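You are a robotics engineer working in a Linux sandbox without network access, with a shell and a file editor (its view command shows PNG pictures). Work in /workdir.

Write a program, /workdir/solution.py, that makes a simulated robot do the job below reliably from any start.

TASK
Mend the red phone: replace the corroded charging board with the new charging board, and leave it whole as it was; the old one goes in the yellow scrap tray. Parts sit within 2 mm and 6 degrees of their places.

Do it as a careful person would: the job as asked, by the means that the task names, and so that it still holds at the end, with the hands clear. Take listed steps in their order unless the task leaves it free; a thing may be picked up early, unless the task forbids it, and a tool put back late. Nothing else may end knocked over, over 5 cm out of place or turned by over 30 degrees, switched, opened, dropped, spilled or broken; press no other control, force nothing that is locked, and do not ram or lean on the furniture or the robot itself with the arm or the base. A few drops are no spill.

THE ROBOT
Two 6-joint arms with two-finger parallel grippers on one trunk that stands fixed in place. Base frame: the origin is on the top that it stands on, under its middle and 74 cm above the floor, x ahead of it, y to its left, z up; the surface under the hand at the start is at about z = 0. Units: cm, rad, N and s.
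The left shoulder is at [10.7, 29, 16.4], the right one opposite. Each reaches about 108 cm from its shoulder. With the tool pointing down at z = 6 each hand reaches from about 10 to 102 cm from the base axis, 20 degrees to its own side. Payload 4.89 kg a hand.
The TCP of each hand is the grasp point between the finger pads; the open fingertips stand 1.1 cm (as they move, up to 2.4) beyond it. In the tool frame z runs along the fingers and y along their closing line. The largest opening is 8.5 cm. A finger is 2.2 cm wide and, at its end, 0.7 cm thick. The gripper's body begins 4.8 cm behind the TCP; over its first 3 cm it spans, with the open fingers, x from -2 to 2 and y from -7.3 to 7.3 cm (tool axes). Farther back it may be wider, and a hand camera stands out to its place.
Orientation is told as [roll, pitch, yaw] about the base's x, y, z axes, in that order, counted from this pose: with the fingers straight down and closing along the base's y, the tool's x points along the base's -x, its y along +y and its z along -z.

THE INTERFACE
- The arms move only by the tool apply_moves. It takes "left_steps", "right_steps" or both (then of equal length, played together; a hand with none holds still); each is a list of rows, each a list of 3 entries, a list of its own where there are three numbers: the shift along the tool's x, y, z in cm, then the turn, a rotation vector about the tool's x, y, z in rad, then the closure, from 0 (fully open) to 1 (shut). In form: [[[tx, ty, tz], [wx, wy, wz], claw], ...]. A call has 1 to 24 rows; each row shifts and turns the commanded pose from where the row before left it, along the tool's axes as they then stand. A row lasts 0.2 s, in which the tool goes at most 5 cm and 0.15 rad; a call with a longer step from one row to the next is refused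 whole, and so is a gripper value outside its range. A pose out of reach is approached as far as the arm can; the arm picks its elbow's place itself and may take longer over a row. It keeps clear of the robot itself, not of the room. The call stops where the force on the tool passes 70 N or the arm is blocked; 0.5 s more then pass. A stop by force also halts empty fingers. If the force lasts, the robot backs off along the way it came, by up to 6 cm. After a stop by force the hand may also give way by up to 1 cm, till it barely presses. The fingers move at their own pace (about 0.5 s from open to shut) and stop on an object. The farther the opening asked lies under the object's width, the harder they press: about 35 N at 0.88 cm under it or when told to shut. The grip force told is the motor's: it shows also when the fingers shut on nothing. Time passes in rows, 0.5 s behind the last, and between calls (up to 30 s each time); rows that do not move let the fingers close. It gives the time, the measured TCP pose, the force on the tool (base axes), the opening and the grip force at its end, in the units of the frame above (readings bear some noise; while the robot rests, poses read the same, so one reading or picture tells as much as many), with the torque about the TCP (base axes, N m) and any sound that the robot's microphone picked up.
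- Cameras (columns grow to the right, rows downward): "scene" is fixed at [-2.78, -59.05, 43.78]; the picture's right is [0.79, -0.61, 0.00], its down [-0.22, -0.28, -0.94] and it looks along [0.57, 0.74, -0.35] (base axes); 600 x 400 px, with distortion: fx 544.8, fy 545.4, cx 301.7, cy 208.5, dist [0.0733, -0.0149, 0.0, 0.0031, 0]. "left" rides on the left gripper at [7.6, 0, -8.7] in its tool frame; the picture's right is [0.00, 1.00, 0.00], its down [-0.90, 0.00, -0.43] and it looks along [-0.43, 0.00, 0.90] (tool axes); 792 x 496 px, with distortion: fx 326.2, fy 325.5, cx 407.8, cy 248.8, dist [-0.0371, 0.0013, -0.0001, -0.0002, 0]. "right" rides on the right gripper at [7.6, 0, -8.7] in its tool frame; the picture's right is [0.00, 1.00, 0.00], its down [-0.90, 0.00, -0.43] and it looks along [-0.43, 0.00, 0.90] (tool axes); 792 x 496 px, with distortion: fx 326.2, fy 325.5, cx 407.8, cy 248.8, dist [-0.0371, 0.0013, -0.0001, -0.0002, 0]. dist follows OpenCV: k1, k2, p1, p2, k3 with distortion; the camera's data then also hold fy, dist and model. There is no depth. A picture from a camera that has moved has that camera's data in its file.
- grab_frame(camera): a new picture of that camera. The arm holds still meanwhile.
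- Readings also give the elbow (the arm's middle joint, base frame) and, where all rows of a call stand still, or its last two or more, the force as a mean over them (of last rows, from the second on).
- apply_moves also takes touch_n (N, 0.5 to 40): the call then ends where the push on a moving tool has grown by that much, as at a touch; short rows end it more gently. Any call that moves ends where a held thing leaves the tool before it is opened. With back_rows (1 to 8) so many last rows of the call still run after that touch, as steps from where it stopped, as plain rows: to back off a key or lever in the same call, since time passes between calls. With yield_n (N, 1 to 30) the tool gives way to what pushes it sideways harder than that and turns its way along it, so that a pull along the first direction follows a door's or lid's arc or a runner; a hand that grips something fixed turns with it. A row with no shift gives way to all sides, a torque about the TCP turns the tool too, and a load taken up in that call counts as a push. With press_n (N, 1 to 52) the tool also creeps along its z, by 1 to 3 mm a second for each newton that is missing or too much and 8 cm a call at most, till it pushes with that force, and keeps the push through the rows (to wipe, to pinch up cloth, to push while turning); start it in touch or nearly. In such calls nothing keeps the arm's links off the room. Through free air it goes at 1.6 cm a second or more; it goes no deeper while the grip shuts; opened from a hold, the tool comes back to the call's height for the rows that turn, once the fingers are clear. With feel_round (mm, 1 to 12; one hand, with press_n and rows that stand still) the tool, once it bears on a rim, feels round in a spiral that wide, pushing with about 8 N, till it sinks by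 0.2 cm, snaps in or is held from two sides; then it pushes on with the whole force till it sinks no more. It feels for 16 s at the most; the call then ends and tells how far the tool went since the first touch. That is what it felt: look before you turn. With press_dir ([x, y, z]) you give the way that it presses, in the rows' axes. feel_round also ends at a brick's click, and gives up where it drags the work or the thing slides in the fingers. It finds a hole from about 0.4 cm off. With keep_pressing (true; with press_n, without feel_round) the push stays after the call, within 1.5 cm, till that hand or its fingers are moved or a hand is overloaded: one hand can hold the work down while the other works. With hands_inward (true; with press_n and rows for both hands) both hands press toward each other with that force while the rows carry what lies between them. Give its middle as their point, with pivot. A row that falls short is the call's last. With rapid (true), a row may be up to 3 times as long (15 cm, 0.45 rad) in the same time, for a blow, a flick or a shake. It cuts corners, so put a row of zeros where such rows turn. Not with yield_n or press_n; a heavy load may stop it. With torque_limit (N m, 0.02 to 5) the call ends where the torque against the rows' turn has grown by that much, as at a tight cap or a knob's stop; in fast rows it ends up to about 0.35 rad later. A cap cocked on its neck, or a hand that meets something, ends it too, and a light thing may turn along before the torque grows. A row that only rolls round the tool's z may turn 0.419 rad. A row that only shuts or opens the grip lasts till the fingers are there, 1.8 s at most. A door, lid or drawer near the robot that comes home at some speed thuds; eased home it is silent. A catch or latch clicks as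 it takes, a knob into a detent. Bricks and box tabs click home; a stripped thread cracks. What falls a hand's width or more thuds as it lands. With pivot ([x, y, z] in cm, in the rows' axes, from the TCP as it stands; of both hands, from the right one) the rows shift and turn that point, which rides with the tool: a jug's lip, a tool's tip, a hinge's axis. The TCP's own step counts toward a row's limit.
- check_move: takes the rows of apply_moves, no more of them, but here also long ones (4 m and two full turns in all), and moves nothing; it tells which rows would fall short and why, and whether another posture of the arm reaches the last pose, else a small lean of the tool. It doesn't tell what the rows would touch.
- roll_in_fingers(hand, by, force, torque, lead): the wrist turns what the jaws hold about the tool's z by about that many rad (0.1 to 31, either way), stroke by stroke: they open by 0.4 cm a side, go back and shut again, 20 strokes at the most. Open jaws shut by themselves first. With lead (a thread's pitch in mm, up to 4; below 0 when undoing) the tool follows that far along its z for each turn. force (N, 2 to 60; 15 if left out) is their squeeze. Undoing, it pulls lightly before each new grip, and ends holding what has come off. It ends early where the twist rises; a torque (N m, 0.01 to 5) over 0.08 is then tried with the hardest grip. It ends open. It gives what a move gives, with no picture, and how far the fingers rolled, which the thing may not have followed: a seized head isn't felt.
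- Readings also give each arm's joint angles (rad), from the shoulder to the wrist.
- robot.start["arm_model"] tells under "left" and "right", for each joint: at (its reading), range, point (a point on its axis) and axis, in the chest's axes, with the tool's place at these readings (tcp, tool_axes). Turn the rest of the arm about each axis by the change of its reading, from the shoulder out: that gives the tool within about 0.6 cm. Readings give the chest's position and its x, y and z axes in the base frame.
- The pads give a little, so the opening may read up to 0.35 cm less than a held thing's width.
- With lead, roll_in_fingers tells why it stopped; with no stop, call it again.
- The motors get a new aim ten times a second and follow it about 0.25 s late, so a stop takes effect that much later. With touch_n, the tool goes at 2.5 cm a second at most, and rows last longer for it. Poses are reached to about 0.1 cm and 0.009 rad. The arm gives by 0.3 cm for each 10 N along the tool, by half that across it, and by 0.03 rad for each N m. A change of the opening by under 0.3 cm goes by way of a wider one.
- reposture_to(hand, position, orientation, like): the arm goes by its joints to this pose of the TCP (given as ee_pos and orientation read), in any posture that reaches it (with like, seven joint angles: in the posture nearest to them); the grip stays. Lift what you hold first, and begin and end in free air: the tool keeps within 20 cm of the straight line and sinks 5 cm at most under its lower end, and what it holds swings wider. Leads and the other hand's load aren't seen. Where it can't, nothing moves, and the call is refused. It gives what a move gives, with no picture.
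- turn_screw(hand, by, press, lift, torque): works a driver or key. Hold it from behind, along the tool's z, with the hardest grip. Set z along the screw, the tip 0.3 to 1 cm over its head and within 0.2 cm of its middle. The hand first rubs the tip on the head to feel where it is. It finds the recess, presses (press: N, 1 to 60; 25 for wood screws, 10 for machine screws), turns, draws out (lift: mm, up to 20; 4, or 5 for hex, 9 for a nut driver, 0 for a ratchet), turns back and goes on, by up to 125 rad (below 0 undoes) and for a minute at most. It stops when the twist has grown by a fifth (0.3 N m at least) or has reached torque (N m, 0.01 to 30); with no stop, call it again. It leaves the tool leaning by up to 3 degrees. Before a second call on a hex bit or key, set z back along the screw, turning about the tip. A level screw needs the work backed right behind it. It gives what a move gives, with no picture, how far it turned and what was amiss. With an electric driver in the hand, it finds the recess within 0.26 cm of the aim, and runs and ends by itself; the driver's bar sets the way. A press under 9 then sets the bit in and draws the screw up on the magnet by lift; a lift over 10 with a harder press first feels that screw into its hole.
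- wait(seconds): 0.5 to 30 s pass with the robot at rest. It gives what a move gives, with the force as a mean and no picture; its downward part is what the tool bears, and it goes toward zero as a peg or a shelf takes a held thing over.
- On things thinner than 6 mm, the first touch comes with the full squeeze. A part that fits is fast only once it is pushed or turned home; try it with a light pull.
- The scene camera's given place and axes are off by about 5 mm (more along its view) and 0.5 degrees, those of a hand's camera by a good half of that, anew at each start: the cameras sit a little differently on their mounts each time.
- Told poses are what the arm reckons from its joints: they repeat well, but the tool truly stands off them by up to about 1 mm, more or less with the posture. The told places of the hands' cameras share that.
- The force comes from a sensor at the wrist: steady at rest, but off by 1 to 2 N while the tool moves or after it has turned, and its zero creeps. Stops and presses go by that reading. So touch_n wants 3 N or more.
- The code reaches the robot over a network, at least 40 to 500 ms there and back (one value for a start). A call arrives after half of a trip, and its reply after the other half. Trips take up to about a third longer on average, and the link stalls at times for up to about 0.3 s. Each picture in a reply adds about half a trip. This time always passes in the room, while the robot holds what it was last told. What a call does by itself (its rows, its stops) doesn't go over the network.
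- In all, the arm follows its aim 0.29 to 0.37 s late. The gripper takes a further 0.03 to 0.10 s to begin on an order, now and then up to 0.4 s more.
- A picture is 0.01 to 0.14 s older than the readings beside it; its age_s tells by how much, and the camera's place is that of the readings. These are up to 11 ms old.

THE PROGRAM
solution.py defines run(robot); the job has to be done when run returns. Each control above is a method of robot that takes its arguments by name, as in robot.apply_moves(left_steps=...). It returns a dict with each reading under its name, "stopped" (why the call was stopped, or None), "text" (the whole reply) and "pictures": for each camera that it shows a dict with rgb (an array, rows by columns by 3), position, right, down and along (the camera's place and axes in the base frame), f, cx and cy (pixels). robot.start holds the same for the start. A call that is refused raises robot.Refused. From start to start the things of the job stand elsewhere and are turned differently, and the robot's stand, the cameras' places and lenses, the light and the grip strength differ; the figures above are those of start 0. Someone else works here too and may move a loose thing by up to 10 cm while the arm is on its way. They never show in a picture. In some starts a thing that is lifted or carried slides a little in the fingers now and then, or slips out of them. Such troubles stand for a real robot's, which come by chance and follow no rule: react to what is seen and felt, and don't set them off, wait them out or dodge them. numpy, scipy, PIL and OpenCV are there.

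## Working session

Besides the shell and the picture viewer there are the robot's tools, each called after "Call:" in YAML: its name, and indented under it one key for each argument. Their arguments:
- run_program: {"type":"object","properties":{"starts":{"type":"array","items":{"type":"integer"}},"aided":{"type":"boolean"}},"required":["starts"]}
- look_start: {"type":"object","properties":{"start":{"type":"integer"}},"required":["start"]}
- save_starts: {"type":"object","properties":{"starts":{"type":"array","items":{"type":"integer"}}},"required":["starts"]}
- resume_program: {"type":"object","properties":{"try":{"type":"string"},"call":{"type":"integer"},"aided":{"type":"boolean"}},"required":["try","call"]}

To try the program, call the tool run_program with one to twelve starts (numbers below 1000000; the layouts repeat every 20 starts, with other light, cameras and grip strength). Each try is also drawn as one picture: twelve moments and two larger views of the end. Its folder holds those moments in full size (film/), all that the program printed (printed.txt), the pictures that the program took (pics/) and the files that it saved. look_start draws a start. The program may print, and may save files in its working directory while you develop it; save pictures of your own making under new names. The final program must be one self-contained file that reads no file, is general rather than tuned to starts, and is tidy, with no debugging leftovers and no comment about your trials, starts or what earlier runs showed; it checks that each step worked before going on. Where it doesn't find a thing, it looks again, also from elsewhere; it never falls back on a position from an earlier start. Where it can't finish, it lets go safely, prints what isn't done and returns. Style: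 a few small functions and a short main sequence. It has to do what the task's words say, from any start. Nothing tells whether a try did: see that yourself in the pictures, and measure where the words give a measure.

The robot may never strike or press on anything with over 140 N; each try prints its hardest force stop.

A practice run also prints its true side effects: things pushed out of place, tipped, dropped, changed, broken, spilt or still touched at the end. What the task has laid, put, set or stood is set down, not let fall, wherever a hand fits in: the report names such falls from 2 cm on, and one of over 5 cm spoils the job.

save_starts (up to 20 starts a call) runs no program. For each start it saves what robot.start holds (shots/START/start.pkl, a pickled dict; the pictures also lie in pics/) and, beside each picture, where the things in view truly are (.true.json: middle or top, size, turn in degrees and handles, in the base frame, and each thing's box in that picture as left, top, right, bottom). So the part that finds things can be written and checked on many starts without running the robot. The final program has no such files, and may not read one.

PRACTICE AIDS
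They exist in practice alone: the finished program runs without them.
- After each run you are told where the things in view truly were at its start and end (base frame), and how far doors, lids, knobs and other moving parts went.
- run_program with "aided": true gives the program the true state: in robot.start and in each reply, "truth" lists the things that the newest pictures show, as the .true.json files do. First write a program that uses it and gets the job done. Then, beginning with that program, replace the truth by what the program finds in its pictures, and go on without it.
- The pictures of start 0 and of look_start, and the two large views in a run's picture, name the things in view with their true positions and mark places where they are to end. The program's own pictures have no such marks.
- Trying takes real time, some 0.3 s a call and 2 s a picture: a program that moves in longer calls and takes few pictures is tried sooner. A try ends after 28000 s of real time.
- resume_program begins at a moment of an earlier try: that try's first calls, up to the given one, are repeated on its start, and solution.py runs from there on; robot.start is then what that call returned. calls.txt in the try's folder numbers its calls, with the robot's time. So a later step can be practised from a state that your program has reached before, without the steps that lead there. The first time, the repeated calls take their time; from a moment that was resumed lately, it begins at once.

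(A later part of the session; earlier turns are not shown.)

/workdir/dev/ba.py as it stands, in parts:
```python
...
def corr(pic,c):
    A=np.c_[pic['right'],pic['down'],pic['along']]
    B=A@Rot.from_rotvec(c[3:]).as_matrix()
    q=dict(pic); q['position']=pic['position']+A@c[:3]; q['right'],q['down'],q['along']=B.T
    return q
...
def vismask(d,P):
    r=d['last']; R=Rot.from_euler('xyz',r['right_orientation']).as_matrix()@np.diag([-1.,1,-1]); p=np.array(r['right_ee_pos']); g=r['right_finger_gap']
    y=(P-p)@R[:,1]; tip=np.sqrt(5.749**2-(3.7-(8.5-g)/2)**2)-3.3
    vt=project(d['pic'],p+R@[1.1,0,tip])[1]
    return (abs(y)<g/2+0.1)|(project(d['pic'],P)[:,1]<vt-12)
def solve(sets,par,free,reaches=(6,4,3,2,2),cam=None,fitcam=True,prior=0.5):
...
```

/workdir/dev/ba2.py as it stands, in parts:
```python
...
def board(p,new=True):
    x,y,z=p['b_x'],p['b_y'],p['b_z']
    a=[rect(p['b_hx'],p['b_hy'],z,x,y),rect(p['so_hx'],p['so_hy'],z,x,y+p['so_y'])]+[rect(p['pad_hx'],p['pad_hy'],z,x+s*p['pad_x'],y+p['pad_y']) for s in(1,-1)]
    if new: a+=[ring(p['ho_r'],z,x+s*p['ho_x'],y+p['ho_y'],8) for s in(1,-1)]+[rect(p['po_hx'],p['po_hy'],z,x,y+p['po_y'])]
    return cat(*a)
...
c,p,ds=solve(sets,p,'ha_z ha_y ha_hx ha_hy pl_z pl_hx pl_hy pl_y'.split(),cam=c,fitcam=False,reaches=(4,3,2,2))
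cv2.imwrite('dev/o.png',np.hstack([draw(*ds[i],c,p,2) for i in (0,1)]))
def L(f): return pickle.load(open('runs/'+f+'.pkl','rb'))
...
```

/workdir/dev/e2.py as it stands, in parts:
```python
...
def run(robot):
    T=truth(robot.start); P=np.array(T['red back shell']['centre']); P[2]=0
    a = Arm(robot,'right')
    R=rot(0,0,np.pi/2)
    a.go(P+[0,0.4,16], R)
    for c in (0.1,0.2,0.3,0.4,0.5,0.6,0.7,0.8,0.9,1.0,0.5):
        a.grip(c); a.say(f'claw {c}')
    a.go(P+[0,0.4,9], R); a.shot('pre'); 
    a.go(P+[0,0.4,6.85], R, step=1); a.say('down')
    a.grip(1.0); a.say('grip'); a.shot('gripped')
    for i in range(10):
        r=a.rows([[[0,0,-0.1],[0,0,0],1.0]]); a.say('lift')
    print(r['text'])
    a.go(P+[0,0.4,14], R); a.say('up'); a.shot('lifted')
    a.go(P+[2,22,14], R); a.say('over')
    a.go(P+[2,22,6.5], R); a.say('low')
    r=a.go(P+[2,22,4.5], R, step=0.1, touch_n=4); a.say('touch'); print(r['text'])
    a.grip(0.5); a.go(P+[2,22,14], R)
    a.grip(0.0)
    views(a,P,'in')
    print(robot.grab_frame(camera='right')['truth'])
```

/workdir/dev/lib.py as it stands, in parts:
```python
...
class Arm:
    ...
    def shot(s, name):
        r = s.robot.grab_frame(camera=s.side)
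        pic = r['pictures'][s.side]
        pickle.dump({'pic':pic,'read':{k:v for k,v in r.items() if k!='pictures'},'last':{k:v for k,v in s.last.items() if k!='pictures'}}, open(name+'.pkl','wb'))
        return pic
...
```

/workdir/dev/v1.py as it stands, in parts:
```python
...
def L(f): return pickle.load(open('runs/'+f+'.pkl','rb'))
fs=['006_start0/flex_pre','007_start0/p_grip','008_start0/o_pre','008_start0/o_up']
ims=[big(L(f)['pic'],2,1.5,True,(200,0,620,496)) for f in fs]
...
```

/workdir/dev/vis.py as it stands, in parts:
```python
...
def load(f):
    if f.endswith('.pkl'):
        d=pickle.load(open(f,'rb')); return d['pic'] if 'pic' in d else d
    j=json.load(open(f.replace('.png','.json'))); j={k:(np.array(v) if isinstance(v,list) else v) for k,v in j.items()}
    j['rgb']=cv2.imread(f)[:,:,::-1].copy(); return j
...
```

```bash
cd /workdir; cat > dev/main.py <<'E'
"""Mend the red phone: swap its corroded charging board for the new one.

One hand does the work. Its camera finds each part by fitting a model of the part's top face to
the pictures. The parts over the board are laid on the mat, and go back to where they were seen.

Lengths are in cm and poses are 4 x 4 matrices. A part's frame lies in the middle of its top face,
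x across the phone, y toward the charging port, z up. The hand's frame lies at the TCP, x along
the closing line, y away from the camera, z up the fingers.
"""
import cv2
import numpy as np
from numpy.linalg import inv, norm
from scipy.spatial.transform import Rotation

MAT = 0.78          # height of the mat's face
SHELL_TOP = 4.16    # height of the clamped phone's back
CLEAR = 4.45        # height that clears all that lies on the mat while the phone is open
PLAY = 0.7          # how much wider than a part the fingers open
TRIES = 8

TOOL_AXES = np.array([[0., -1, 0], [-1, 0, 0], [0, 0, -1]])     # hand axes <-> tool axes
MAT_RGB = np.array([63, 98, 73], np.float32)
COLOURS = {         # share of red, share of green, brightness
    'mat': (0.27, 0.42, 78), 'green': (0.23, 0.46, 68), 'red': (0.53, 0.24, 88),
    'yellow': (0.47, 0.375, 105), 'orange': (0.51, 0.33, 100), 'dark': (0.333, 0.333, 45),
    'silver': (0.333, 0.333, 135),
}

# How far a fit may shift and turn a pose: x, y, z, and about x, y, z.
LEVEL = (1, 1, 0.5, 0.004, 0.004, 0.2)
FREE = (1, 1, 1, 0.1, 0.1, 0.2)
HELD = (0.1, 0.5, 0.3, 0.05, 0.01, 0.02)
CLAMPED = (1, 1, 0.05, 0.001, 0.001, 0.2)
MOUNT = (0.3, 0.3, 0.3, 0.006, 0.006, 0.006)


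class Mishap(Exception):
    """A step did not work, and may be tried again."""


class Stuck(Exception):
    """The job cannot be finished."""


# ---------------------------------------------------------------- poses

def pose(x=0.0, y=0.0, z=0.0, roll=0.0, pitch=0.0, yaw=0.0):
    m = np.eye(4)
    m[:3, :3] = Rotation.from_euler('xyz', [roll, pitch, yaw]).as_matrix()
    m[:3, 3] = x, y, z
    return m


def numbers(m):
    return np.r_[m[:3, 3], Rotation.from_matrix(m[:3, :3]).as_euler('xyz')]


def between(a, b):
    """Pose b as seen from pose a, in six numbers."""
    return numbers(inv(a) @ b)


def levelled(m):
    return pose(*m[:3, 3], yaw=numbers(m)[5])


def raised(m, dz):
    return pose(z=dz) @ m


def placed(m, points):
    return points @ m[:3, :3].T + m[:3, 3]


def fingertip(gap):
    """How far the fingertips stand beyond the TCP at an opening."""
    return np.sqrt(5.749 ** 2 - (gap / 2 - 0.55) ** 2) - 3.3


# ---------------------------------------------------------------- the parts

class Patch:
    """A rectangle of one colour on a part's top; a disc if only one half size is given."""

    def __init__(self, colour, x, y, half_x, half_y=None, z=0.0, sharp=True):
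        self.colour, self.middle, self.sharp = colour, np.array([x, y, z]), sharp
        self.round, self.half = half_y is None, np.array([half_x, half_y or half_x])

    def covers(self, points, margin):
        d = abs(points - self.middle)[:, :2]
        return norm(d, axis=1) < self.half[0] + margin if self.round else (d < self.half + margin).all(1)

    def rim(self):
        """Rows of x, y, z and the angle of the outward normal."""
        if self.round:
            a = np.linspace(0, 2 * np.pi, int(np.clip(20 * self.half[0], 8, 28)), endpoint=False)
            rows = np.c_[self.half * np.c_[np.cos(a), np.sin(a)], 0 * a, a]
        else:
            xs, ys = (np.linspace(0.13 - h, h - 0.13, int(np.clip(6 * h, 3, 14))) for h in self.half)
            rows = np.array([(s * self.half[0], y, 0, np.arctan2(0, s)) for s in (1, -1) for y in ys]
                            + [(x, s * self.half[1], 0, s * np.pi / 2) for s in (1, -1) for x in xs])
        return rows + np.r_[self.middle, 0]

    def inside(self):
        xs, ys = (np.linspace(-h, h, int(np.clip(2.5 * h, 1, 5)) + 2)[1:-1] for h in self.half)
        points = self.middle + [(x, y, 0) for x in xs for y in ys]
        return points[self.covers(points, -0.1)]


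class Part:
    """A thing's looks and build, and what is known of where it is.

    patches: its top face, later patches lying over earlier ones. height: from top to underside.
    seat: its y and z in the shell's frame. entry: how far it goes down over its pins or rim.
    grip: the y and the width where it is gripped, and how far under its top the fingertips go.
    presses: the y and z of the points where it is pressed home.
    """

    def __init__(self, name, patches, height, seat=None, entry=None, grip=(0, 0, 0),
                 presses=((0, 0),), two_way=False, corroded=None):
        self.name, self.height, self.entry, self.presses = name, height, entry, presses
        self.grip_y, self.width, self.depth = grip
        self.place = seat and pose(0, *seat)
        self.two_way, self.corroded = two_way, corroded
        self.half = np.max([abs(p.middle[:2]) + p.half for p in patches], axis=0)
        self.pose = self.seat = None
        self.known = False

        def open_to_view(rows, index):
            for patch in patches[index + 1:]:
                rows = rows[~patch.covers(rows[:, :3], 0.12)]
            return rows

        rims = [open_to_view(p.rim(), i) for i, p in enumerate(patches) if p.sharp]
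        self.rim, self.facing = np.vstack(rims)[:, :3], np.vstack(rims)[:, 3]
        self.rim_colours = np.vstack([np.tile(COLOURS[p.colour], (len(r), 1))
                                      for p, r in zip((p for p in patches if p.sharp), rims)])
        spots = [(p.colour, open_to_view(p.inside(), i)) for i, p in enumerate(patches)]
        self.spots = {c: np.vstack([s for k, s in spots if k == c]) for c, s in spots if len(s)}

    def grasp(self, gap):
        """The hand's pose in the part's frame, with the fingers down at its sides."""
        return pose(0, self.grip_y, fingertip(gap) - self.depth)


def pair(colour, x, *rest):
    return [Patch(colour, x, *rest), Patch(colour, -x, *rest)]


def charging_board(name, marks, corroded):
    patches = [Patch('green', 0, 0, 2.6, 1.4), Patch('dark', 0, -0.9, 0.475, 0.28),
               *pair('yellow', 1.7, -0.745, 0.312, 0.365), *marks]
    return Part(name, patches, 0.4, (6.1, -0.98), 1.0, (0, 5.2, 0.38), corroded=corroded)


def make_parts():
    """The parts that lie over the board from the top down, the two boards and the tray."""
    shell = Part('back shell', [Patch('red', 0, 0, 3.89, 8.07), Patch('dark', 0, 0.45, 1.2, 3, z=0.6, sharp=False),
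                                Patch('dark', 2.33, -6.58, 0.48), Patch('dark', 0.84, -6.58, 0.48)],
                 1.7, (0, 0), 1.3, (0.4, 2.0, -0.15), presses=((0.4, 1.25),))
    coil = Part('coil', [Patch('dark', 0, 0, 2.84, 3.5), Patch('orange', 0, 0, 1.995), Patch('dark', 0, 0, 0.79)],
                1.0, (0.4, -0.36), 1.0, (0, 5.7, 0.8), two_way=True)
    cover = Part('connector cover', [Patch('silver', 0, 0, 2.195, 0.9), *pair('dark', 1.6, 0, 0.205)],
                 0.7, (-4.7, -0.28), 0.6, (0.2, 4.4, 0.65), two_way=True)
    speaker = Part('speaker', [Patch('dark', 0, 0, 2.79, 1.55), Patch('silver', 0, 0.48, 0.855, 0.74)],
                   0.7, (6.05, -0.28), 0.6, (0, 5.6, 0.65))
    flex = Part('flex strip', [Patch('orange', 0, 0, 0.61, 4.6, z=-0.42), Patch('silver', 0, 4.89, 0.625, 0.49),
                               Patch('silver', 0, -4.89, 0.625, 0.49)],
                0.8, (0.265, -0.48), 0.3, (4.85, 1.28, 0.42), presses=((4.89, 0), (-4.89, 0)), two_way=True)
    old = charging_board('corroded board', [Patch('green', 0, 0.5, 2.4, 0.01, sharp=False)], True)
    new = charging_board('new board', [*pair('dark', 1.9, 0.5, 0.19), Patch('silver', 0, 1.085, 0.4, 0.28)], False)
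    tray = Part('scrap tray', [Patch('yellow', 0, 0, 6, 4.5)], 2.2, two_way=True)
    return [shell, coil, cover, speaker, flex], old, new, tray


# ---------------------------------------------------------------- seeing

def likeness(rgb, colour):
    """From 0 to 1: how much each pixel looks like a colour of COLOURS."""
    red, green, bright = np.moveaxis(np.asarray(colour, np.float32), -1, 0)
    total = rgb.sum(-1) + 12
    off = (((rgb[..., 0] + 4) / total - red) / 0.06) ** 2 + (((rgb[..., 1] + 4) / total - green) / 0.045) ** 2
    return np.exp(-0.5 * (off + (np.log(np.maximum(total, 1) / 3 / bright) / 0.5) ** 2))


def camera_pose(picture):
    m = np.eye(4)
    m[:3] = np.c_[picture['right'], picture['down'], picture['along'], picture['position']]
    return m


class View:
    """A picture of the hand's camera, its colours balanced on the green mat."""

    def __init__(self, hand, picture):
        self.hand, self.picture, self.gap = hand, picture, hand.gap
        self.at = camera_pose(picture) @ inv(hand.told_mount)
        rgb = cv2.GaussianBlur(picture['rgb'].astype(np.float32), (0, 0), 0.7)
        r, g, b = np.moveaxis(rgb, -1, 0)
        green = (g > 0.6 * (r + b)) & (g > 1.1 * r) & (g > 35)
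        self.rgb = rgb * (MAT_RGB / np.median(rgb[green], axis=0) if green.mean() > 0.02 else 1)

    def pixels(self, points, tweak=np.eye(4)):
        p = self.picture
        x, y, z = np.moveaxis(placed(inv(self.at @ self.hand.mount @ tweak), points), -1, 0)
        x, y = (np.clip(c / np.maximum(z, 0.1), -2, 2) for c in (x, y))
        k1, k2, p1, p2, k3 = p['dist']
        r = x * x + y * y
        bend = 1 + r * (k1 + r * (k2 + r * k3))
        u = x * bend + 2 * p1 * x * y + p2 * (r + 2 * x * x)
        v = y * bend + 2 * p2 * x * y + p1 * (r + 2 * y * y)
        return np.stack([p['f'] * u + p['cx'], p['fy'] * v + p['cy']], -1)

    def colours(self, pixels):
        return cv2.remap(self.rgb, pixels.astype(np.float32), None, cv2.INTER_LINEAR)

    def sees(self, points):
        """Which points are in the picture and not behind the fingers."""
        pixels, eye = self.pixels(points), self.hand.mount[:3, 3]
        framed = ((pixels > 4) & (pixels < np.array(self.rgb.shape[1::-1]) - (5, 30))).all(-1)
        x, y, z = np.moveaxis(placed(inv(self.at), points) - eye, -1, 0)
        y, z = np.maximum(y, 1e-3), np.minimum(z, -1e-3)
        enters = (-1.25 - eye[1]) / y
        leaves = np.minimum(np.minimum((1.1 - eye[1]) / y, (-fingertip(self.gap) - 0.1 - eye[2]) / z), 1)
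        return framed & ((leaves < enters) | (abs(eye[0] + x * leaves) < self.gap / 2 - 0.12))

    def from_above(self, frame, radius, scale):
        """The x-y plane of a frame as a square picture, black where it is not seen."""
        steps = np.arange(-int(radius * scale), int(radius * scale) + 1) / scale
        x, y = np.meshgrid(steps, steps, indexing='ij')
        points = placed(frame, np.stack([x, y, 0 * x], -1))
        return self.colours(self.pixels(points)) * self.sees(points)[..., None], steps

    def edges(self, part, at, reach):
        """For each point of a part's rim: the likeliest edge within reach pixels, its normal, its weight."""
        points = placed(at, part.rim)
        outward = np.c_[np.cos(part.facing), np.sin(part.facing), 0 * part.facing]
        pixels = self.pixels(points)
        along = self.pixels(placed(at, part.rim + 0.01 * np.cross((0, 0, 1), outward))) - pixels
        along /= norm(along, axis=1, keepdims=True) + 1e-9
        normal = along[:, ::-1] * (-1, 1)
        s = np.arange(-reach - 2, reach + 2.1, 0.25)
        line = pixels[:, None] + s[:, None] * normal[:, None]
        rgb = np.mean([self.colours(line + side * along[:, None]) for side in (-1.5, -0.5, 0.5, 1.5)], axis=0)
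        step, s = norm(rgb[:, 10:-6] - rgb[:, 6:-10], axis=2), s[8:-8]
        step = cv2.GaussianBlur(step, (5, 1), 1)
        like = likeness(rgb, part.rim_colours[:, None])
        peak = (step >= np.roll(step, 1, 1)) & (step > np.roll(step, -1, 1)) & (abs(s) < reach)
        merit = peak * np.sqrt(step) * (0.15 + like[:, :-16] * (1 - 0.6 * like[:, 16:])) * np.exp(-(s / reach) ** 2)
        i, k = np.arange(len(points)), np.clip(merit.argmax(1), 1, len(s) - 2)
        a, b, c = step[i, k - 1], step[i, k], step[i, k + 1]
        shift = s[k] + np.clip(0.125 * (a - c) / np.minimum(a - 2 * b + c, -1e-6), -0.2, 0.2)
        weight = np.clip((b - 2) / 8, 0, 1) * peak.any(1) * self.sees(points)
        return pixels + shift[:, None] * normal, normal, weight

    def shows(self, part, at):
        """From 0 to 1: how well the picture agrees with the part lying at a pose."""
        seen = self.sees(placed(at, part.rim))
        if seen.mean() < 0.3:
            return 0.0
        marks, _, weight = self.edges(part, at, 3)
        on_edge = weight * np.exp(-0.5 * norm(marks - self.pixels(placed(at, part.rim)), axis=1) ** 2)
        colours = [self.match(placed(at, spots), colour) for colour, spots in part.spots.items()]
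        if part.corroded is not None and part.corroded != self.shows_corrosion(at):
            return 0.0
        return on_edge[seen].mean() * np.mean(colours) ** 0.5

    def match(self, points, colour):
        seen = points[self.sees(points)]
        return likeness(self.colours(self.pixels(seen[None])), COLOURS[colour]).mean() if len(seen) else 0.7

    def shows_corrosion(self, at):
        """Whether a board is spotted to both sides of its port, where a sound one is plain green."""
        points = np.array([(s * x, y, 0) for s in (1, -1) for x in np.linspace(0.65, 1.45, 6)
                           for y in np.linspace(0.6, 1.2, 5)])
        rgb = self.colours(self.pixels(placed(at, points)[None]))[0]
        return bool(np.mean(rgb[:, 0] > 0.85 * rgb[:, 1]) > 0.15)


def fit(part, start, views, slack, reaches=(9, 6, 4, 3, 2, 2)):
    """Moves a pose till the part's rim lies on the edges in the views.

    With twelve slacks, the last six let the camera move on its mount. Gives both poses.
    """
    x, firm = np.zeros(len(slack)), 1 / np.square(slack)

    def misses(x):
        points = placed(start @ pose(*x[:6]), part.rim)
        return np.concatenate([((view.pixels(points, pose(*x[6:])) - marks) * normal).sum(1)
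                               for view, (marks, normal, _) in zip(views, found)])

    for reach in reaches:
        found = [view.edges(part, start @ pose(*x[:6]), reach) for view in views]
        slopes = np.array([misses(x + 1e-4 * e) - misses(x) for e in np.eye(len(x))]) / 1e-4
        for softness in (reach / 2, reach / 3, reach / 4):
            miss = misses(x)
            weight = np.concatenate([w for _, _, w in found]) / (1 + (miss / softness) ** 2)
            x -= np.linalg.solve(slopes * weight @ slopes.T + np.diag(firm), slopes @ (weight * miss) + firm * x)
    return start @ pose(*x[:6]), pose(*x[6:])


def best_fit(part, guesses, views, slack):
    """The fit that the views bear out best, or None if they bear out none."""
    fits = [fit(part, guess, views, slack)[0] for guess in guesses]
    merits = [min(view.shows(part, at) for view in views) for at in fits]
    if not fits or max(merits) < 0.4:
        return None
    return fits[int(np.argmax(merits))]


def around(at, shift=0.25):
    """A pose and some neighbours of it, to start fits from."""
    return [at] + [at @ pose(*(shift * s * e)) for e in np.eye(3)[:2] for s in (1, -1)]


def edge_maps(image, count=12):
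    """For so many directions of the normal: how near each pixel is to such an edge."""
    smooth = cv2.GaussianBlur(image, (0, 0), 0.6)
    dx, dy = cv2.Sobel(smooth, -1, 0, 1) / 8, cv2.Sobel(smooth, -1, 1, 0) / 8
    seen = cv2.erode(image.any(-1).astype(np.float32), np.ones((5, 5)))
    size = np.sqrt((dx * dx + dy * dy).sum(-1)) + 1e-3
    maps = [(norm(dx * np.cos(a) + dy * np.sin(a), axis=-1) / size) ** 8 * np.clip(size / 8, 0, 1) * seen
            for a in np.arange(count) * np.pi / count]
    return [cv2.GaussianBlur(m.astype(np.float32), (0, 0), 0.8) for m in maps]


def search(view, part, centre, radius):
    """Rough poses for a part that lies within a radius of a point, the likeliest first."""
    size = norm(part.half)
    scale = min(6, 32 / size)
    pad, found = int(size * scale) + 1, []

    def mean_at(maps, points, yaw):
        cells = np.rint(placed(pose(yaw=yaw), points)[:, :2] * scale).astype(int) + pad
        return sum(m[i:i + len(m) - 2 * pad, j:j + len(m) - 2 * pad] for m, (i, j) in zip(maps, cells)) / len(cells)

    for z in MAT + part.height + np.array([0, 1, 2, 3]):
        image, steps = view.from_above(pose(*centre, z), radius + size, scale)
        edges, steps = edge_maps(image), steps[pad:-pad]
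        colours = {c: likeness(image, COLOURS[c]) for c in part.spots}
        best, best_yaw = np.zeros((2, len(steps), len(steps)), np.float32)
        for yaw in np.arange(0, np.pi if part.two_way else 2 * np.pi, 1.8 / (size * scale)):
            bins = np.rint((part.facing + yaw) / np.pi * len(edges)).astype(int) % len(edges)
            score = mean_at([edges[b] for b in bins], part.rim, yaw)
            for colour, spots in part.spots.items():
                score *= (0.05 + mean_at([colours[colour]] * len(spots), spots, yaw)) ** (1 / len(colours))
            best_yaw[score > best] = yaw
            best = np.maximum(best, score)
        peaks = best * (best == cv2.dilate(best, np.ones((9, 9))))
        for i, j in zip(*np.unravel_index(np.argsort(-peaks, axis=None)[:3], peaks.shape)):
            found.append((peaks[i, j], pose(centre[0] + steps[i], centre[1] + steps[j], z, yaw=best_yaw[i, j])))
    return [at for _, at in sorted(found, key=lambda f: -f[0])[:8]]


# ---------------------------------------------------------------- the hand

class Hand:
    def __init__(self, robot, side):
        self.robot, self.side = robot, side
        self.held = self.hold = None        # the part in the fingers, and its pose in the hand's frame
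        self.claw, self.snapped = 0.0, False
        self.note(robot.start)
        self.told_mount = self.mount = inv(self.pose) @ camera_pose(robot.start['pictures'][side])

    def note(self, reply):
        self.pose = pose(*reply[self.side + '_ee_pos'], *reply[self.side + '_orientation']) @ pose(yaw=-np.pi / 2)
        self.gap, self.wrist = reply[self.side + '_finger_gap'], reply[self.side + '_joint angles'][-1]
        self.snapped |= 'snap' in str(reply.get('heard'))

    def send(self, steps, **options):
        """Plays steps of six numbers and a closure. Tells whether the call was stopped."""
        rows = [[(TOOL_AXES @ s[:3]).tolist(), (TOOL_AXES @ s[3:6]).tolist(), float(s[6])] for s in steps]
        reply = self.robot.apply_moves(**{self.side + '_steps': rows}, **options)
        self.note(reply)
        if self.held:
            part = self.held
            part.pose = self.pose @ self.hold
            if self.gap < part.width - 0.45 or 'left the tool' in str(reply['stopped']):
                self.held = None
                raise Mishap('it slipped out of the fingers')
        return bool(reply['stopped'])

    def move(self, goal, gap=None, step=3.5, share=1.0, **options):
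        """Goes straight to a pose, turning the way the wrist can. Tells whether it was stopped."""
        if gap is not None:
            self.claw = 1 - gap / 8.5
        start = numbers(self.pose)
        change = numbers(goal) - start
        change[5] = self.wrist - (self.wrist - change[5] + np.pi) % (2 * np.pi) + np.pi
        count = int(max(norm(change[:3]) / step, norm(change[3:]) / 0.13)) + 1
        path = [pose(*(start + share * change * i / count)) for i in range(count + 1)]
        steps = [np.r_[m[:3, 3], Rotation.from_matrix(m[:3, :3]).as_rotvec(), self.claw]
                 for m in (inv(a) @ b for a, b in zip(path, path[1:]))]
        return any(self.send(steps[i:i + 24], **options) for i in range(0, count, 24))

    def go(self, goal, gap=None, step=3.5):
        """A move through free air."""
        if self.move(goal, gap, step) or norm(between(self.pose, goal)[:3]) > 1.5:
            raise Mishap('the arm did not get there')

    def settle(self, goal):
        """Goes to a pose and trims away what the motors leave over."""
        self.go(goal, step=1.5)
        for _ in range(5):
            off = between(self.pose, goal)
            if norm(off[:2]) < 0.03 and abs(off[2]) < 0.1 and norm(off[3:]) < 0.006:
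                break
            self.move(goal, share=0.6)

    def feel_down(self, goal, beyond, force):
        """Creeps to a pose and a little beyond, till it touches. Tells how far above the pose it ends."""
        self.move(goal @ pose(z=-beyond), step=0.11, touch_n=force)
        return between(goal, self.pose)[2]

    def press(self, force):
        self.send([np.r_[np.zeros(6), self.claw]] * 4, press_n=force)

    def fingers(self, *gaps):
        self.claw = 1 - gaps[-1] / 8.5
        self.send([np.r_[np.zeros(6), 1 - gap / 8.5] for gap in gaps])

    def rise(self):
        """Goes straight up till the fingertips, and what they hold, clear the things on the mat."""
        lowest = self.pose[2, 3] - fingertip(self.gap) - (0 if self.held else 1.5)
        if self.held:
            corners = np.array([(*(self.held.half * (i, j)), -self.held.height) for i in (1, -1) for j in (1, -1)])
            lowest = min(lowest, placed(self.held.pose, corners)[:, 2].min())
        if lowest < CLEAR:
            self.go(raised(self.pose, CLEAR - lowest), step=0.5 if self.held else 1.2)

    def release(self):
        part, self.held = self.held, None
        self.fingers(part.width + PLAY)
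        self.rise()

    def look(self):
        return View(self, self.robot.grab_frame(camera=self.side)['pictures'][self.side])

    def look_at(self, point, height, yaw, lean=0.2):
        """A view from a height above the mat; lean tells how far behind the point the camera stands."""
        eye = pose(*point, MAT + height, yaw=yaw) @ pose(y=-lean * height)
        self.go(eye @ pose(*-self.mount[:3, 3]), gap=None if self.held else 8.5, step=4.5)
        return self.look()


# ---------------------------------------------------------------- finding

def turned_like(part, at, other):
    """Of the two poses that look the same for a two-way part, the one turned more like another."""
    flip = part.two_way and at[:3, 0] @ other[:3, 0] < 0
    return at @ pose(yaw=np.pi) if flip else at


def locate(hand, part):
    """Searches for a part, from where it was last thought to be outward, and measures its pose."""
    last = part.pose
    centre, yaw = last[:2, 3], numbers(hand.pose)[5]
    for x, y, height in ((0, 0, 24), (0, 0, 38), (0, -20, 38), (0, 20, 38), (-8, -10, 26), (0, -35, 38)):
        point = np.clip(centre + (x, y), (20, -35), (48, 40))
        view = hand.look_at(point, height, yaw)
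        rough = best_fit(part, search(view, part, point, 0.8 * height), [view], FREE)
        if rough is None:
            continue
        height = 16 + 0.6 * norm(part.half)
        views = [hand.look_at(rough[:2, 3], height, yaw, lean) for lean in (0.45, 0.05)]
        exact = best_fit(part, [rough] + search(views[1], part, rough[:2, 3], 2), views, FREE)
        if exact is not None:
            exact = turned_like(part, exact, last)
            part.pose, part.known = levelled(exact) if exact[2, 2] > np.cos(0.04) else exact, True
            return views
    raise Stuck(f'the {part.name} is nowhere to be seen')


def find_phone(hand, shell):
    """Finds the closed phone, and measures on it how the camera sits on its mount."""
    shell.pose = pose(38, 5)
    views = locate(hand, shell)
    phone = levelled(shell.pose)
    phone[2, 3] = SHELL_TOP
    for spot in (pose(0, 0, 6, yaw=-1.5), pose(0, 1, 7, roll=0.3), pose(0, 1, 6, yaw=0.9), pose(0, 2, 5)):
        hand.go(phone @ spot)
        views.append(hand.look())
    for reaches in ((12, 8), (6, 4), (3, 2), (2,)):
        phone, tweak = fit(shell, phone, views, CLAMPED + MOUNT, reaches)
        hand.mount = hand.mount @ tweak
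    if min(view.shows(shell, phone) for view in views) < 0.4:
        raise Mishap('the views of the phone do not agree')
    shell.pose = shell.seat = levelled(phone)


def free_spot(hand, part):
    """The pose on bare mat nearest to a part's seat with room for it and the fingers."""
    scale, frame = 3, levelled(part.seat)
    frame[2, 3] = MAT
    view = hand.look_at(placed(frame, np.array([0, 8, 0]))[:2], 40, numbers(frame)[5])
    image, steps = view.from_above(frame, 36, scale)
    bare = (likeness(cv2.medianBlur(image, 3), COLOURS['mat']) > 0.4).astype(np.uint8)
    room = np.maximum(part.half + 1.0, (part.width / 2 + 1.6, 0))
    free = cv2.erode(bare, np.ones(2 * np.rint(room * scale).astype(int) + 1), borderValue=0)
    if not free.any():
        raise Mishap('no free spot was seen on the mat')
    spots = steps[np.argwhere(free)]
    return frame @ pose(*spots[norm(spots, axis=1).argmin()], part.height)


# ---------------------------------------------------------------- handling

def seen_at(hand, part, at):
    """The pose of a part that should be close to a given one, from a new picture."""
    found = best_fit(part, around(at), [hand.look()], LEVEL)
    if found is None:
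        raise Mishap('it is not where it was expected')
    return found


def pick(hand, part):
    """Grips a part by its sides and lifts it clear. Gives the pose in which it lay."""
    if not part.known:
        locate(hand, part)
    part.known, gap = False, part.width + PLAY
    goal = part.pose @ part.grasp(gap)
    hand.go(raised(goal, max(2.0, CLEAR + 0.3 + fingertip(gap) - goal[2, 3])), gap)
    part.pose = seen_at(hand, part, part.pose)
    goal = part.pose @ part.grasp(gap)
    hand.settle(goal @ pose(z=max(part.depth, 0) + 0.3))
    short = hand.feel_down(goal, 0.2, 4)
    if short > max(part.depth - 0.2, 0.3):
        raise Mishap('the fingers came down on something')
    hand.move(goal @ pose(z=max(short, -0.03) + 0.03 + fingertip(part.width) - fingertip(gap)))
    lay = part.pose = seen_at(hand, part, part.pose)
    hand.fingers(part.width + 0.3, part.width - 0.1, part.width - 1.0)
    if abs(hand.gap - part.width) > 0.3:
        raise Mishap('the fingers did not close on it')
    hand.held, hand.hold = part, inv(hand.pose) @ lay
    hand.rise()
    return lay


def carry(hand, target):
    """Takes the held part level to above a pose, as low as clears everything."""
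    part = hand.held
    hand.go(raised(target, CLEAR + part.height - target[2, 3]) @ inv(hand.hold), step=3)


def set_down(hand, target):
    part = hand.held
    carry(hand, target)
    goal = target @ inv(hand.hold)
    if hand.move(raised(goal, 0.6), step=0.5, touch_n=5) or hand.feel_down(goal, 0.5, 4) > 0.4:
        raise Mishap('something lies where it was to be set down')
    hand.release()
    part.pose, part.known = levelled(part.pose), True


def measure_hold(hand):
    """Looks how the held part lies in the fingers. Tells whether it is held well enough to be fitted."""
    part, view = hand.held, hand.look()
    slid = [pose(0, y, z, roll) for y in (0, -0.3, 0.3) for z in (0, -0.25) for roll in (0, -0.1, 0.1)]
    found = best_fit(part, [view.at @ s @ hand.hold for s in slid], [view], HELD)
    if found is None:
        return False
    hand.hold = inv(view.at) @ found
    _, y, z, roll, _, _ = between(part.grasp(part.width), inv(hand.hold))
    return abs(y) < 0.5 and abs(roll) < 0.15 and z - 1.1 * abs(roll) > -0.6 * part.entry


def lower_into_seat(hand):
    """Lowers the held part over its pins, trying a little to each side where it stands on them."""
    part = hand.held
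    for x, y in ((0, 0), (0, 0.08), (0, -0.08), (0.08, 0), (-0.08, 0), (0, 0.16), (0, -0.16)):
        goal = part.seat @ pose(x, y) @ inv(hand.hold)
        hand.settle(raised(goal, part.entry + 0.3))
        if hand.feel_down(goal, 0.3, 6) < 0.6 * part.entry:
            return hand.press(12)
        hand.rise()
        if not measure_hold(hand):
            break
    raise Mishap('it does not go into its seat')


def press_home(hand, part):
    """Presses on a part with the shut fingertips."""
    for y, z in part.presses:
        goal = part.seat @ pose(0, y, z + fingertip(0))
        hand.go(raised(goal, 2), gap=0)
        hand.go(raised(goal, 0.7), step=1)
        hand.feel_down(goal, 0.3, 5)
        hand.press(14)
        hand.rise()


def is_seated(hand, part):
    hand.go(raised(part.seat @ part.grasp(8.5), 3.5), gap=8.5)
    found = best_fit(part, around(part.seat), [hand.look()], HELD)
    if found is None:
        return False
    off = between(part.seat, found)
    return norm(off[:2]) < 0.15 and abs(off[2]) + abs(off[3:5]) @ part.half[::-1] < 0.25


# ---------------------------------------------------------------- the steps

def take_out(hand, part):
    spot = free_spot(hand, part)
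    if hand.held is None:
        seated = part.known and np.allclose(part.pose, part.seat)
        lay = pick(hand, part)
        part.seat = lay if seated else part.seat
    set_down(hand, spot)


def scrap(hand, board, tray):
    if hand.held is None:
        if not tray.known:
            locate(hand, tray)
        pick(hand, board)
    floor = levelled(tray.pose) @ pose(z=-1.8 + board.height)
    carry(hand, floor)
    set_down(hand, floor)


def put_in(hand, part):
    if hand.held is None:
        pick(hand, part)
    carry(hand, part.seat)
    if not measure_hold(hand):
        set_down(hand, free_spot(hand, part))
        raise Mishap('it lay askew in the fingers')
    hand.snapped = False
    lower_into_seat(hand)
    hand.release()
    if not hand.snapped:
        press_home(hand, part)
    if not is_seated(hand, part):
        raise Mishap('it does not lie flat in its seat')


def persist(step, hand, part, *more):
    """Does a step, and after a mishap does it again."""
    for _ in range(TRIES):
        try:
            hand.rise()
            return step(hand, part, *more)
        except Mishap as mishap:
            print(f'{part.name}: {mishap}')
    raise Stuck(f'{step.__name__.replace("_", " ")} failed for the {part.name}')


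def run(robot):
    hand, idle = Hand(robot, 'right'), Hand(robot, 'left')
    stack, old, new, tray = make_parts()
    idle.move(raised(idle.pose, 42 - idle.pose[2, 3]), step=4.5)
    idle.move(pose(36, 60, 45, yaw=-np.pi / 2), step=4.5)
    hand.move(raised(hand.pose, 34 - hand.pose[2, 3]), step=4.5)
    try:
        persist(find_phone, hand, stack[0])
        phone = stack[0].seat
        for part in stack + [old]:
            part.pose = part.seat = phone @ part.place
            part.known = True
        new.pose, tray.pose = phone @ pose(0, -20), phone @ pose(0, -20)
        for part in stack:
            persist(take_out, hand, part)
        persist(scrap, hand, old, tray)
        new.seat = stack[3].seat @ inv(stack[3].place) @ new.place
        for part in [new] + stack[::-1]:
            persist(put_in, hand, part)
    except (Stuck, robot.Refused) as trouble:
        print('Not done:', trouble)
    hand.move(raised(hand.pose, 25 - hand.pose[2, 3]))
E
cat > dev/dbg.py <<'E'


# ================= practice logging (not part of the program)
import pickle as _pk, time as _tm, sys as _sys
np.set_printoptions(precision=3, suppress=True, linewidth=200)
_S = {'n': 0, 't': 0, 'truth': {}}
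_TN = {'back shell': 'red back shell', 'coil': 'grey charging coil', 'connector cover': 'silver connector cover', 'speaker': 'black speaker module', 'flex strip': 'brown flex strip', 'corroded board': 'corroded charging board', 'new board': 'new charging board', 'scrap tray': 'yellow scrap tray'}
def _who(k=2):
    f = _sys._getframe(k); out = []
    while f and f.f_code.co_name != 'persist' and len(out) < 6:
        n = f.f_code.co_name
        if not n.startswith(('<', '_')) and n not in ('send', 'move', 'run'): out.append(n)
        f = f.f_back
    return '/'.join(out[::-1])
class _Robot:
    def __init__(s, r): s.r, s.start, s.Refused, s.k = r, r.start, r.Refused, 0
    def apply_moves(s, **kw):
        r = s.r.apply_moves(**kw); s.k += 1; d = 'left' if 'left_steps' in kw else 'right'; _S['t'] = r['t']
        print(f"  #{s.k} {r['t']:.1f} {_who()} n={len(kw[d+'_steps'])}", r[d+'_ee_pos'], r[d+'_orientation'], 'F', r[d+'_wrist_force'], 'gap', r[d+'_finger_gap'], r[d+'_gripper_force'], r.get('heard') or '', (r['stopped'] or '')[11:75])
        return r
    def grab_frame(s, **kw):
        r = s.r.grab_frame(**kw); s.k += 1; _S['truth'] = {t['name']: t for t in r.get('truth', [])}
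        return r
_look = Hand.look
def _look2(self):
    v = _look(self); _S['n'] += 1; v.n = _S['n']
    p = dict(v.picture); p['rgb'] = cv2.imencode('.png', p['rgb'])[1]
    _pk.dump({'pic': p, 'gap': v.gap, 'mount': self.mount, 'told': self.told_mount, 'who': _who(), 'truth': _S['truth']}, open(f'v{v.n:03d}.pkl', 'wb'))
    return v
Hand.look = _look2
_best = best_fit
def best_fit(part, guesses, views, slack):
    t0 = _tm.time(); at = _best(part, guesses, views, slack); t = _S['truth'].get(_TN[part.name])
    _pk.dump({'part': part.name, 'guesses': guesses, 'views': [v.n for v in views], 'slack': slack, 'at': at, 'who': _who(), 'mount': views[0].hand.mount}, open(f'f{views[-1].n:03d}.pkl', 'wb'))
    print(f' FIT v{views[-1].n} {part.name} {_who()}', None if at is None else (numbers(at), [round(float(v.shows(part, at)), 2) for v in views], 'hand', between(views[-1].at, at)), t and ('TRUE', t['centre'], t['yaw'], t['tilt'], t['foot_top_z']), f'{_tm.time()-t0:.1f}s')
    return at
_persist = persist
def persist(step, hand, part, *more):
    print(f"== {step.__name__} {part.name} t={_S['t']}")
    r = _persist(step, hand, part, *more)
    if step.__name__ == 'find_phone': print('MOUNT', between(hand.told_mount, hand.mount), 'phone', numbers(part.seat))
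    return r
_run = run
def run(robot):
    _run(_Robot(robot)); print('END t', _S['t'])
E
cat > dev/t1.py <<'E'
import sys,pickle,time,types; sys.path.insert(0,'dev')
from main import *
np.set_printoptions(precision=3, suppress=True, linewidth=200)
c,p=pickle.load(open('dev/ba1.pkl','rb'))
def old_view(f):
    d=pickle.load(open('runs/'+f+'.pkl','rb')); r=d['last']
    h=types.SimpleNamespace(gap=r['right_finger_gap'])
    hp=pose(*r['right_ee_pos'],*r['right_orientation'])@pose(yaw=-np.pi/2)
    h.told_mount=inv(hp)@camera_pose(d['pic']); h.mount=h.told_mount@pose(*c)
    return View(h,d['pic'])
stack,old,new,tray=make_parts(); shell,coil,cover,spk,flex=stack
P=pose(p['X'],p['Y'],4.16)
if __name__=='__main__':
  print(old_view('004_start0/in0').hand.told_mount)
  for part,fs in ((shell,['003_start0/top0','003_start0/top2','004_start0/pre','004_start0/gripped']),(coil,['004_start0/in0','005_start0/coil_pre','005_start0/coil_grip']),(cover,['004_start0/in0','005_start0/cover_pre','005_start0/cover_grip']),(spk,['004_start0/in0','005_start0/spk_pre','005_start0/spk_grip']),(flex,['005_start0/c0','005_start0/c1','007_start0/p_grip']),(old,['008_start0/oabove','008_start0/o_pre','008_start0/o_grip']),(new,['003_start0/new0','008_start0/oabove']),(tray,['003_start0/top0'])):
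    for f in fs:
        v=old_view(f); s=P@part.place if part.place is not None else P
        t0=time.time(); at=fit(part,s@pose(0.15,-0.2,0.1),[v],HELD if 0 else FREE)[0]; t1=time.time()
        g=search(v,part,P[:2,3],25); t2=time.time(); b=best_fit(part,g,[v],FREE)
        print(part.name,len(part.rim),f,between(s,at),round(v.shows(part,at),2),'| search',None if b is None else (between(s,b),round(float(v.shows(part,b)),2)),round(t1-t0,2),round(t2-t1,2))
E
python dev/t1.py
```

```text
[[-1.    -0.002 -0.    -0.01 ]
 [-0.002  0.903  0.429 -7.7  ]
 [-0.001  0.429 -0.903  8.66 ]
 [ 0.     0.     0.     1.   ]]
back shell 74 003_start0/top0 [ 0.017 -0.037  0.089  0.012 -0.002  0.002] 0.87 | search (array([ 0.017, -0.036,  0.093,  0.011, -0.001,  0.002]), 0.87) 0.02 1.23
back shell 74 003_start0/top2 [-0.016 -0.012  0.004  0.003 -0.005  0.002] 0.85 | search (array([-0.016, -0.012,  0.004,  0.003, -0.005,  0.002]), 0.85) 0.04 1.38
back shell 74 004_start0/pre [ 0.03  -0.001 -0.01  -0.    -0.006 -0.001] 0.83 | search (array([ 0.03 , -0.001, -0.009, -0.001, -0.006, -0.001]), 0.83) 0.04 1.52
back shell 74 004_start0/gripped [-0.016 -0.003 -0.029  0.001 -0.013  0.001] 0.75 | search (array([-0.015, -0.003, -0.029,  0.001, -0.012,  0.001]), 0.75) 0.03 1.45
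coil 99 004_start0/in0 [-0.005  0.004 -0.001 -0.006  0.001  0.   ] 0.81 | search (array([-0.005,  0.004,  0.   , -0.006,  0.001,  0.   ]), 0.81) 0.03 2.25
coil 99 005_start0/coil_pre [ 0.008  0.013 -0.029  0.007 -0.002 -0.001] 0.74 | search (array([ 0.008,  0.013, -0.03 ,  0.007, -0.002, -0.001]), 0.74) 0.05 2.84
coil 99 005_start0/coil_grip [ 0.002  0.003 -0.029  0.005 -0.001 -0.001] 0.78 | search (array([ 0.002,  0.003, -0.029,  0.005, -0.001, -0.001]), 0.78) 0.08 2.76
connector cover 52 004_start0/in0 [-0.003  0.003 -0.003  0.012 -0.006  0.001] 0.66 | search (array([-0.003,  0.004,  0.001,  0.013, -0.007,  0.001]), 0.66) 0.04 1.0
connector cover 52 005_start0/cover_pre [-0.03  -0.002 -0.002  0.01  -0.012 -0.007] 0.9 | search (array([-0.03 ,  0.004, -0.011, -0.011,  0.013,  3.134]), 0.9) 0.02 0.78
connector cover 52 005_start0/cover_grip [-0.059  0.069 -0.12   0.022  0.004  0.006] 0.88 | search (array([-0.059,  0.065, -0.116,  0.021,  0.004,  0.006]), 0.88) 0.07 1.18
speaker 64 004_start0/in0 [-0.009  0.006 -0.004 -0.007 -0.009 -0.001] 0.79 | search (array([-0.013,  0.02 , -0.028, -0.004, -0.01 , -0.002]), 0.8) 0.02 1.58
speaker 64 005_start0/spk_pre [-0.016  0.014 -0.014  0.01  -0.005 -0.002] 0.74 | search (array([-0.016,  0.016, -0.016,  0.01 , -0.005, -0.002]), 0.74) 0.02 1.72
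speaker 64 005_start0/spk_grip [-0.018  0.046 -0.097  0.01  -0.003 -0.   ] 0.76 | search (array([ 2.201, -3.339, -1.719,  0.018, -0.017,  1.575]), 0.41) 0.03 1.72
flex strip 48 005_start0/c0 [-0.036 -0.015 -0.009  0.005 -0.058  0.001] 0.96 | search (array([-0.036, -0.015, -0.008,  0.005, -0.058,  0.001]), 0.96) 0.03 1.38
flex strip 48 005_start0/c1 [-0.027  0.014 -0.004 -0.002 -0.003  0.001] 0.96 | search (array([-0.027,  0.019, -0.036,  0.002, -0.003,  0.001]), 0.96) 0.03 1.19
flex strip 48 007_start0/p_grip [-0.018 -0.004  0.007  0.001  0.004 -0.002] 0.94 | search (array([-0.018, -0.004,  0.007,  0.001,  0.004, -0.002]), 0.94) 0.03 1.2
corroded board 80 008_start0/oabove [0.054 0.005 0.03  0.005 0.001 0.005] 0.82 | search (array([0.054, 0.006, 0.027, 0.005, 0.001, 0.005]), 0.82) 0.03 1.83
corroded board 80 008_start0/o_pre [ 0.021 -0.029  0.052  0.005 -0.006  0.001] 0.75 | search (array([ 0.021, -0.03 ,  0.054,  0.005, -0.006,  0.001]), 0.75) 0.03 1.81
corroded board 80 008_start0/o_grip [-0.04  -0.006  0.04   0.014  0.002  0.006] 0.81 | search (array([-0.04 , -0.01 ,  0.044,  0.013,  0.002,  0.006]), 0.81) 0.05 1.67
new board 106 003_start0/new0 [ 0.15 -0.2   0.1   0.    0.    0.  ] 0.0 | search (array([-11.06 , -29.062,  -1.186,  -0.007,   0.002,   0.   ]), 0.82) 0.04 1.97
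new board 106 008_start0/oabove [ 0.054  0.008  0.03   0.009 -0.001  0.005] 0.0 | search None 0.03 2.1
scrap tray 56 003_start0/top0 [ 0.235 -0.112 -2.548 -0.001  0.168 -0.   ] 0.06 | search (array([  3.423, -19.175,  -0.886,  -0.005,  -0.018,   1.409]), 0.78) 0.03 0.8
```

```bash
cd /workdir; sed -i 's|< self.gap / 2 - 0.12))|< self.gap / 2 + 0.06))|' dev/main.py; cat > dev/t2.py <<'E'
from t1 import *
def draw(v,part,at,fx=4,half=110):
    uv=v.pixels(placed(at,part.rim)); m,n,w=v.edges(part,at,3); c=v.pixels(at[None,:3,3])[0].round().astype(int)
    im=cv2.resize((255*np.clip(v.picture['rgb']/255.,0,1)**0.66).astype(np.uint8)[:,:,::-1],None,fx=fx,fy=fx,interpolation=cv2.INTER_CUBIC)
    for a,b,k,s in zip(uv,m,w,v.sees(placed(at,part.rim))):
        if s:
            cv2.circle(im,tuple(((a+.5)*fx).astype(int).tolist()),1,(255,0,255),-1); cv2.circle(im,tuple(((b+.5)*fx).astype(int).tolist()),3,(0,int(255*k),255-int(255*k)),1)
    im=cv2.copyMakeBorder(im,half*fx,half*fx,half*fx,half*fx,0); c=np.clip(c,0,[791,495])
    return im[c[1]*fx:(c[1]+2*half)*fx,c[0]*fx:(c[0]+2*half)*fx][::-1,::-1]
if __name__=='__main__':
  ims=[]
  for part,fs in ((coil,['005_start0/coil_pre','005_start0/coil_grip','005_start0/coil_up']),(cover,['005_start0/cover_pre','005_start0/cover_grip','005_start0/cover_up']),(spk,['005_start0/spk_pre','005_start0/spk_grip','005_start0/spk_up']),(flex,['007_start0/p_grip','007_start0/p_up']),(old,['008_start0/o_pre','008_start0/o_grip','008_start0/o_up'])):
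    for f in fs:
        v=old_view(f); s=P@part.place
        if 'up' in f: s=v.at@h
        at=fit(part,s,[v],HELD)[0]; h=inv(v.at)@at
        print(part.name,f,between(s,at),round(v.shows(part,at),2),numbers(h))
        if 'grip' in f and part in(cover,spk): ims.append(draw(v,part,at))
  cv2.imwrite('dev/o.png',np.hstack(ims))
E
python dev/t2.py; grep -E "cover|spk" runs/005_start0/printed.txt | cut -c1-200 | head -20
```

```text
coil 005_start0/coil_pre [ 0.008  0.012 -0.028  0.007 -0.001 -0.001] 0.74 [ 0.058 -0.14  -1.248  0.005 -0.003 -0.003]
coil 005_start0/coil_grip [ 0.002  0.004 -0.03   0.005 -0.     0.   ] 0.71 [ 0.052 -0.138 -1.28   0.003 -0.002 -0.002]
coil 005_start0/coil_up [ 0.002 -0.007  0.035 -0.009 -0.001 -0.   ] 0.7 [ 0.054 -0.145 -1.245 -0.006 -0.003 -0.002]
connector cover 005_start0/cover_pre [-0.026 -0.003 -0.001  0.009 -0.001  0.   ] 0.9 [ 0.038 -0.186 -1.711  0.007  0.001 -0.003]
connector cover 005_start0/cover_grip [-0.051  0.055 -0.101  0.017 -0.001  0.002] 0.86 [ 0.004 -0.118 -1.801  0.015 -0.    -0.   ]
connector cover 005_start0/cover_up [ 0.017 -0.019 -0.025  0.004 -0.001 -0.002] 0.86 [ 0.021 -0.137 -1.826  0.019 -0.001 -0.002]
speaker 005_start0/spk_pre [-0.012  0.013 -0.012  0.009 -0.001 -0.   ] 0.74 [ 0.045 -0.107 -1.382  0.009 -0.001 -0.001]
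speaker 005_start0/spk_grip [-0.014 -0.008 -0.025 -0.    -0.001  0.001] 0.65 [ 0.034 -0.128 -1.505 -0.    -0.001  0.001]
speaker 005_start0/spk_up [ 0.017  0.022  0.045 -0.001 -0.002  0.001] 0.65 [ 0.05  -0.105 -1.46  -0.001 -0.002  0.001]
flex strip 007_start0/p_grip [-0.018 -0.001  0.01  -0.001  0.001 -0.003] 0.94 [ 0.022 -4.954 -2.08   0.005  0.004 -0.001]
flex strip 007_start0/p_up [ 0.041  0.01  -0.017 -0.001 -0.     0.001] 0.91 [ 0.063 -4.944 -2.097  0.004  0.003  0.001]
corroded board 008_start0/o_pre [ 0.021 -0.029  0.053  0.005 -0.002  0.003] 0.75 [ 0.094 -0.207 -1.467 -0.     0.001  0.   ]
corroded board 008_start0/o_grip [-0.039 -0.003  0.036  0.014  0.     0.005] 0.72 [ 0.011 -0.17  -1.625  0.016 -0.002  0.002]
corroded board 008_start0/o_up [-0.005 -0.059  0.041  0.007 -0.001  0.005] 0.65 [ 0.006 -0.229 -1.585  0.023 -0.003  0.007]
cover above t 94.1 [38.81, 8.87, 8.57] [-0.002, -0.004, 1.564] F [-0.9, 0.3, -0.5] T [-0.05, -0.1, 0.0] gap 5.63 gf 0.1 stop: None {}
[{'name': 'new charging board', 'centre': [27.8, -9.5, 1.7], 'size': [2.8, 5.2, 0.4], 'yaw': -90.0, 'tilt': 0, 'foot_top_z': [1.5, 1.9]}, {'name': 'black speaker module', 'centre': [38.8, 19.5, 3.6], 
spk above t 126.2 [38.78, 19.49, 8.24] [0.0, 0.002, 1.571] F [-0.7, 0.0, 0.2] T [0.01, -0.13, 0.0] gap 6.84 gf 0.0 stop: None {}
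```

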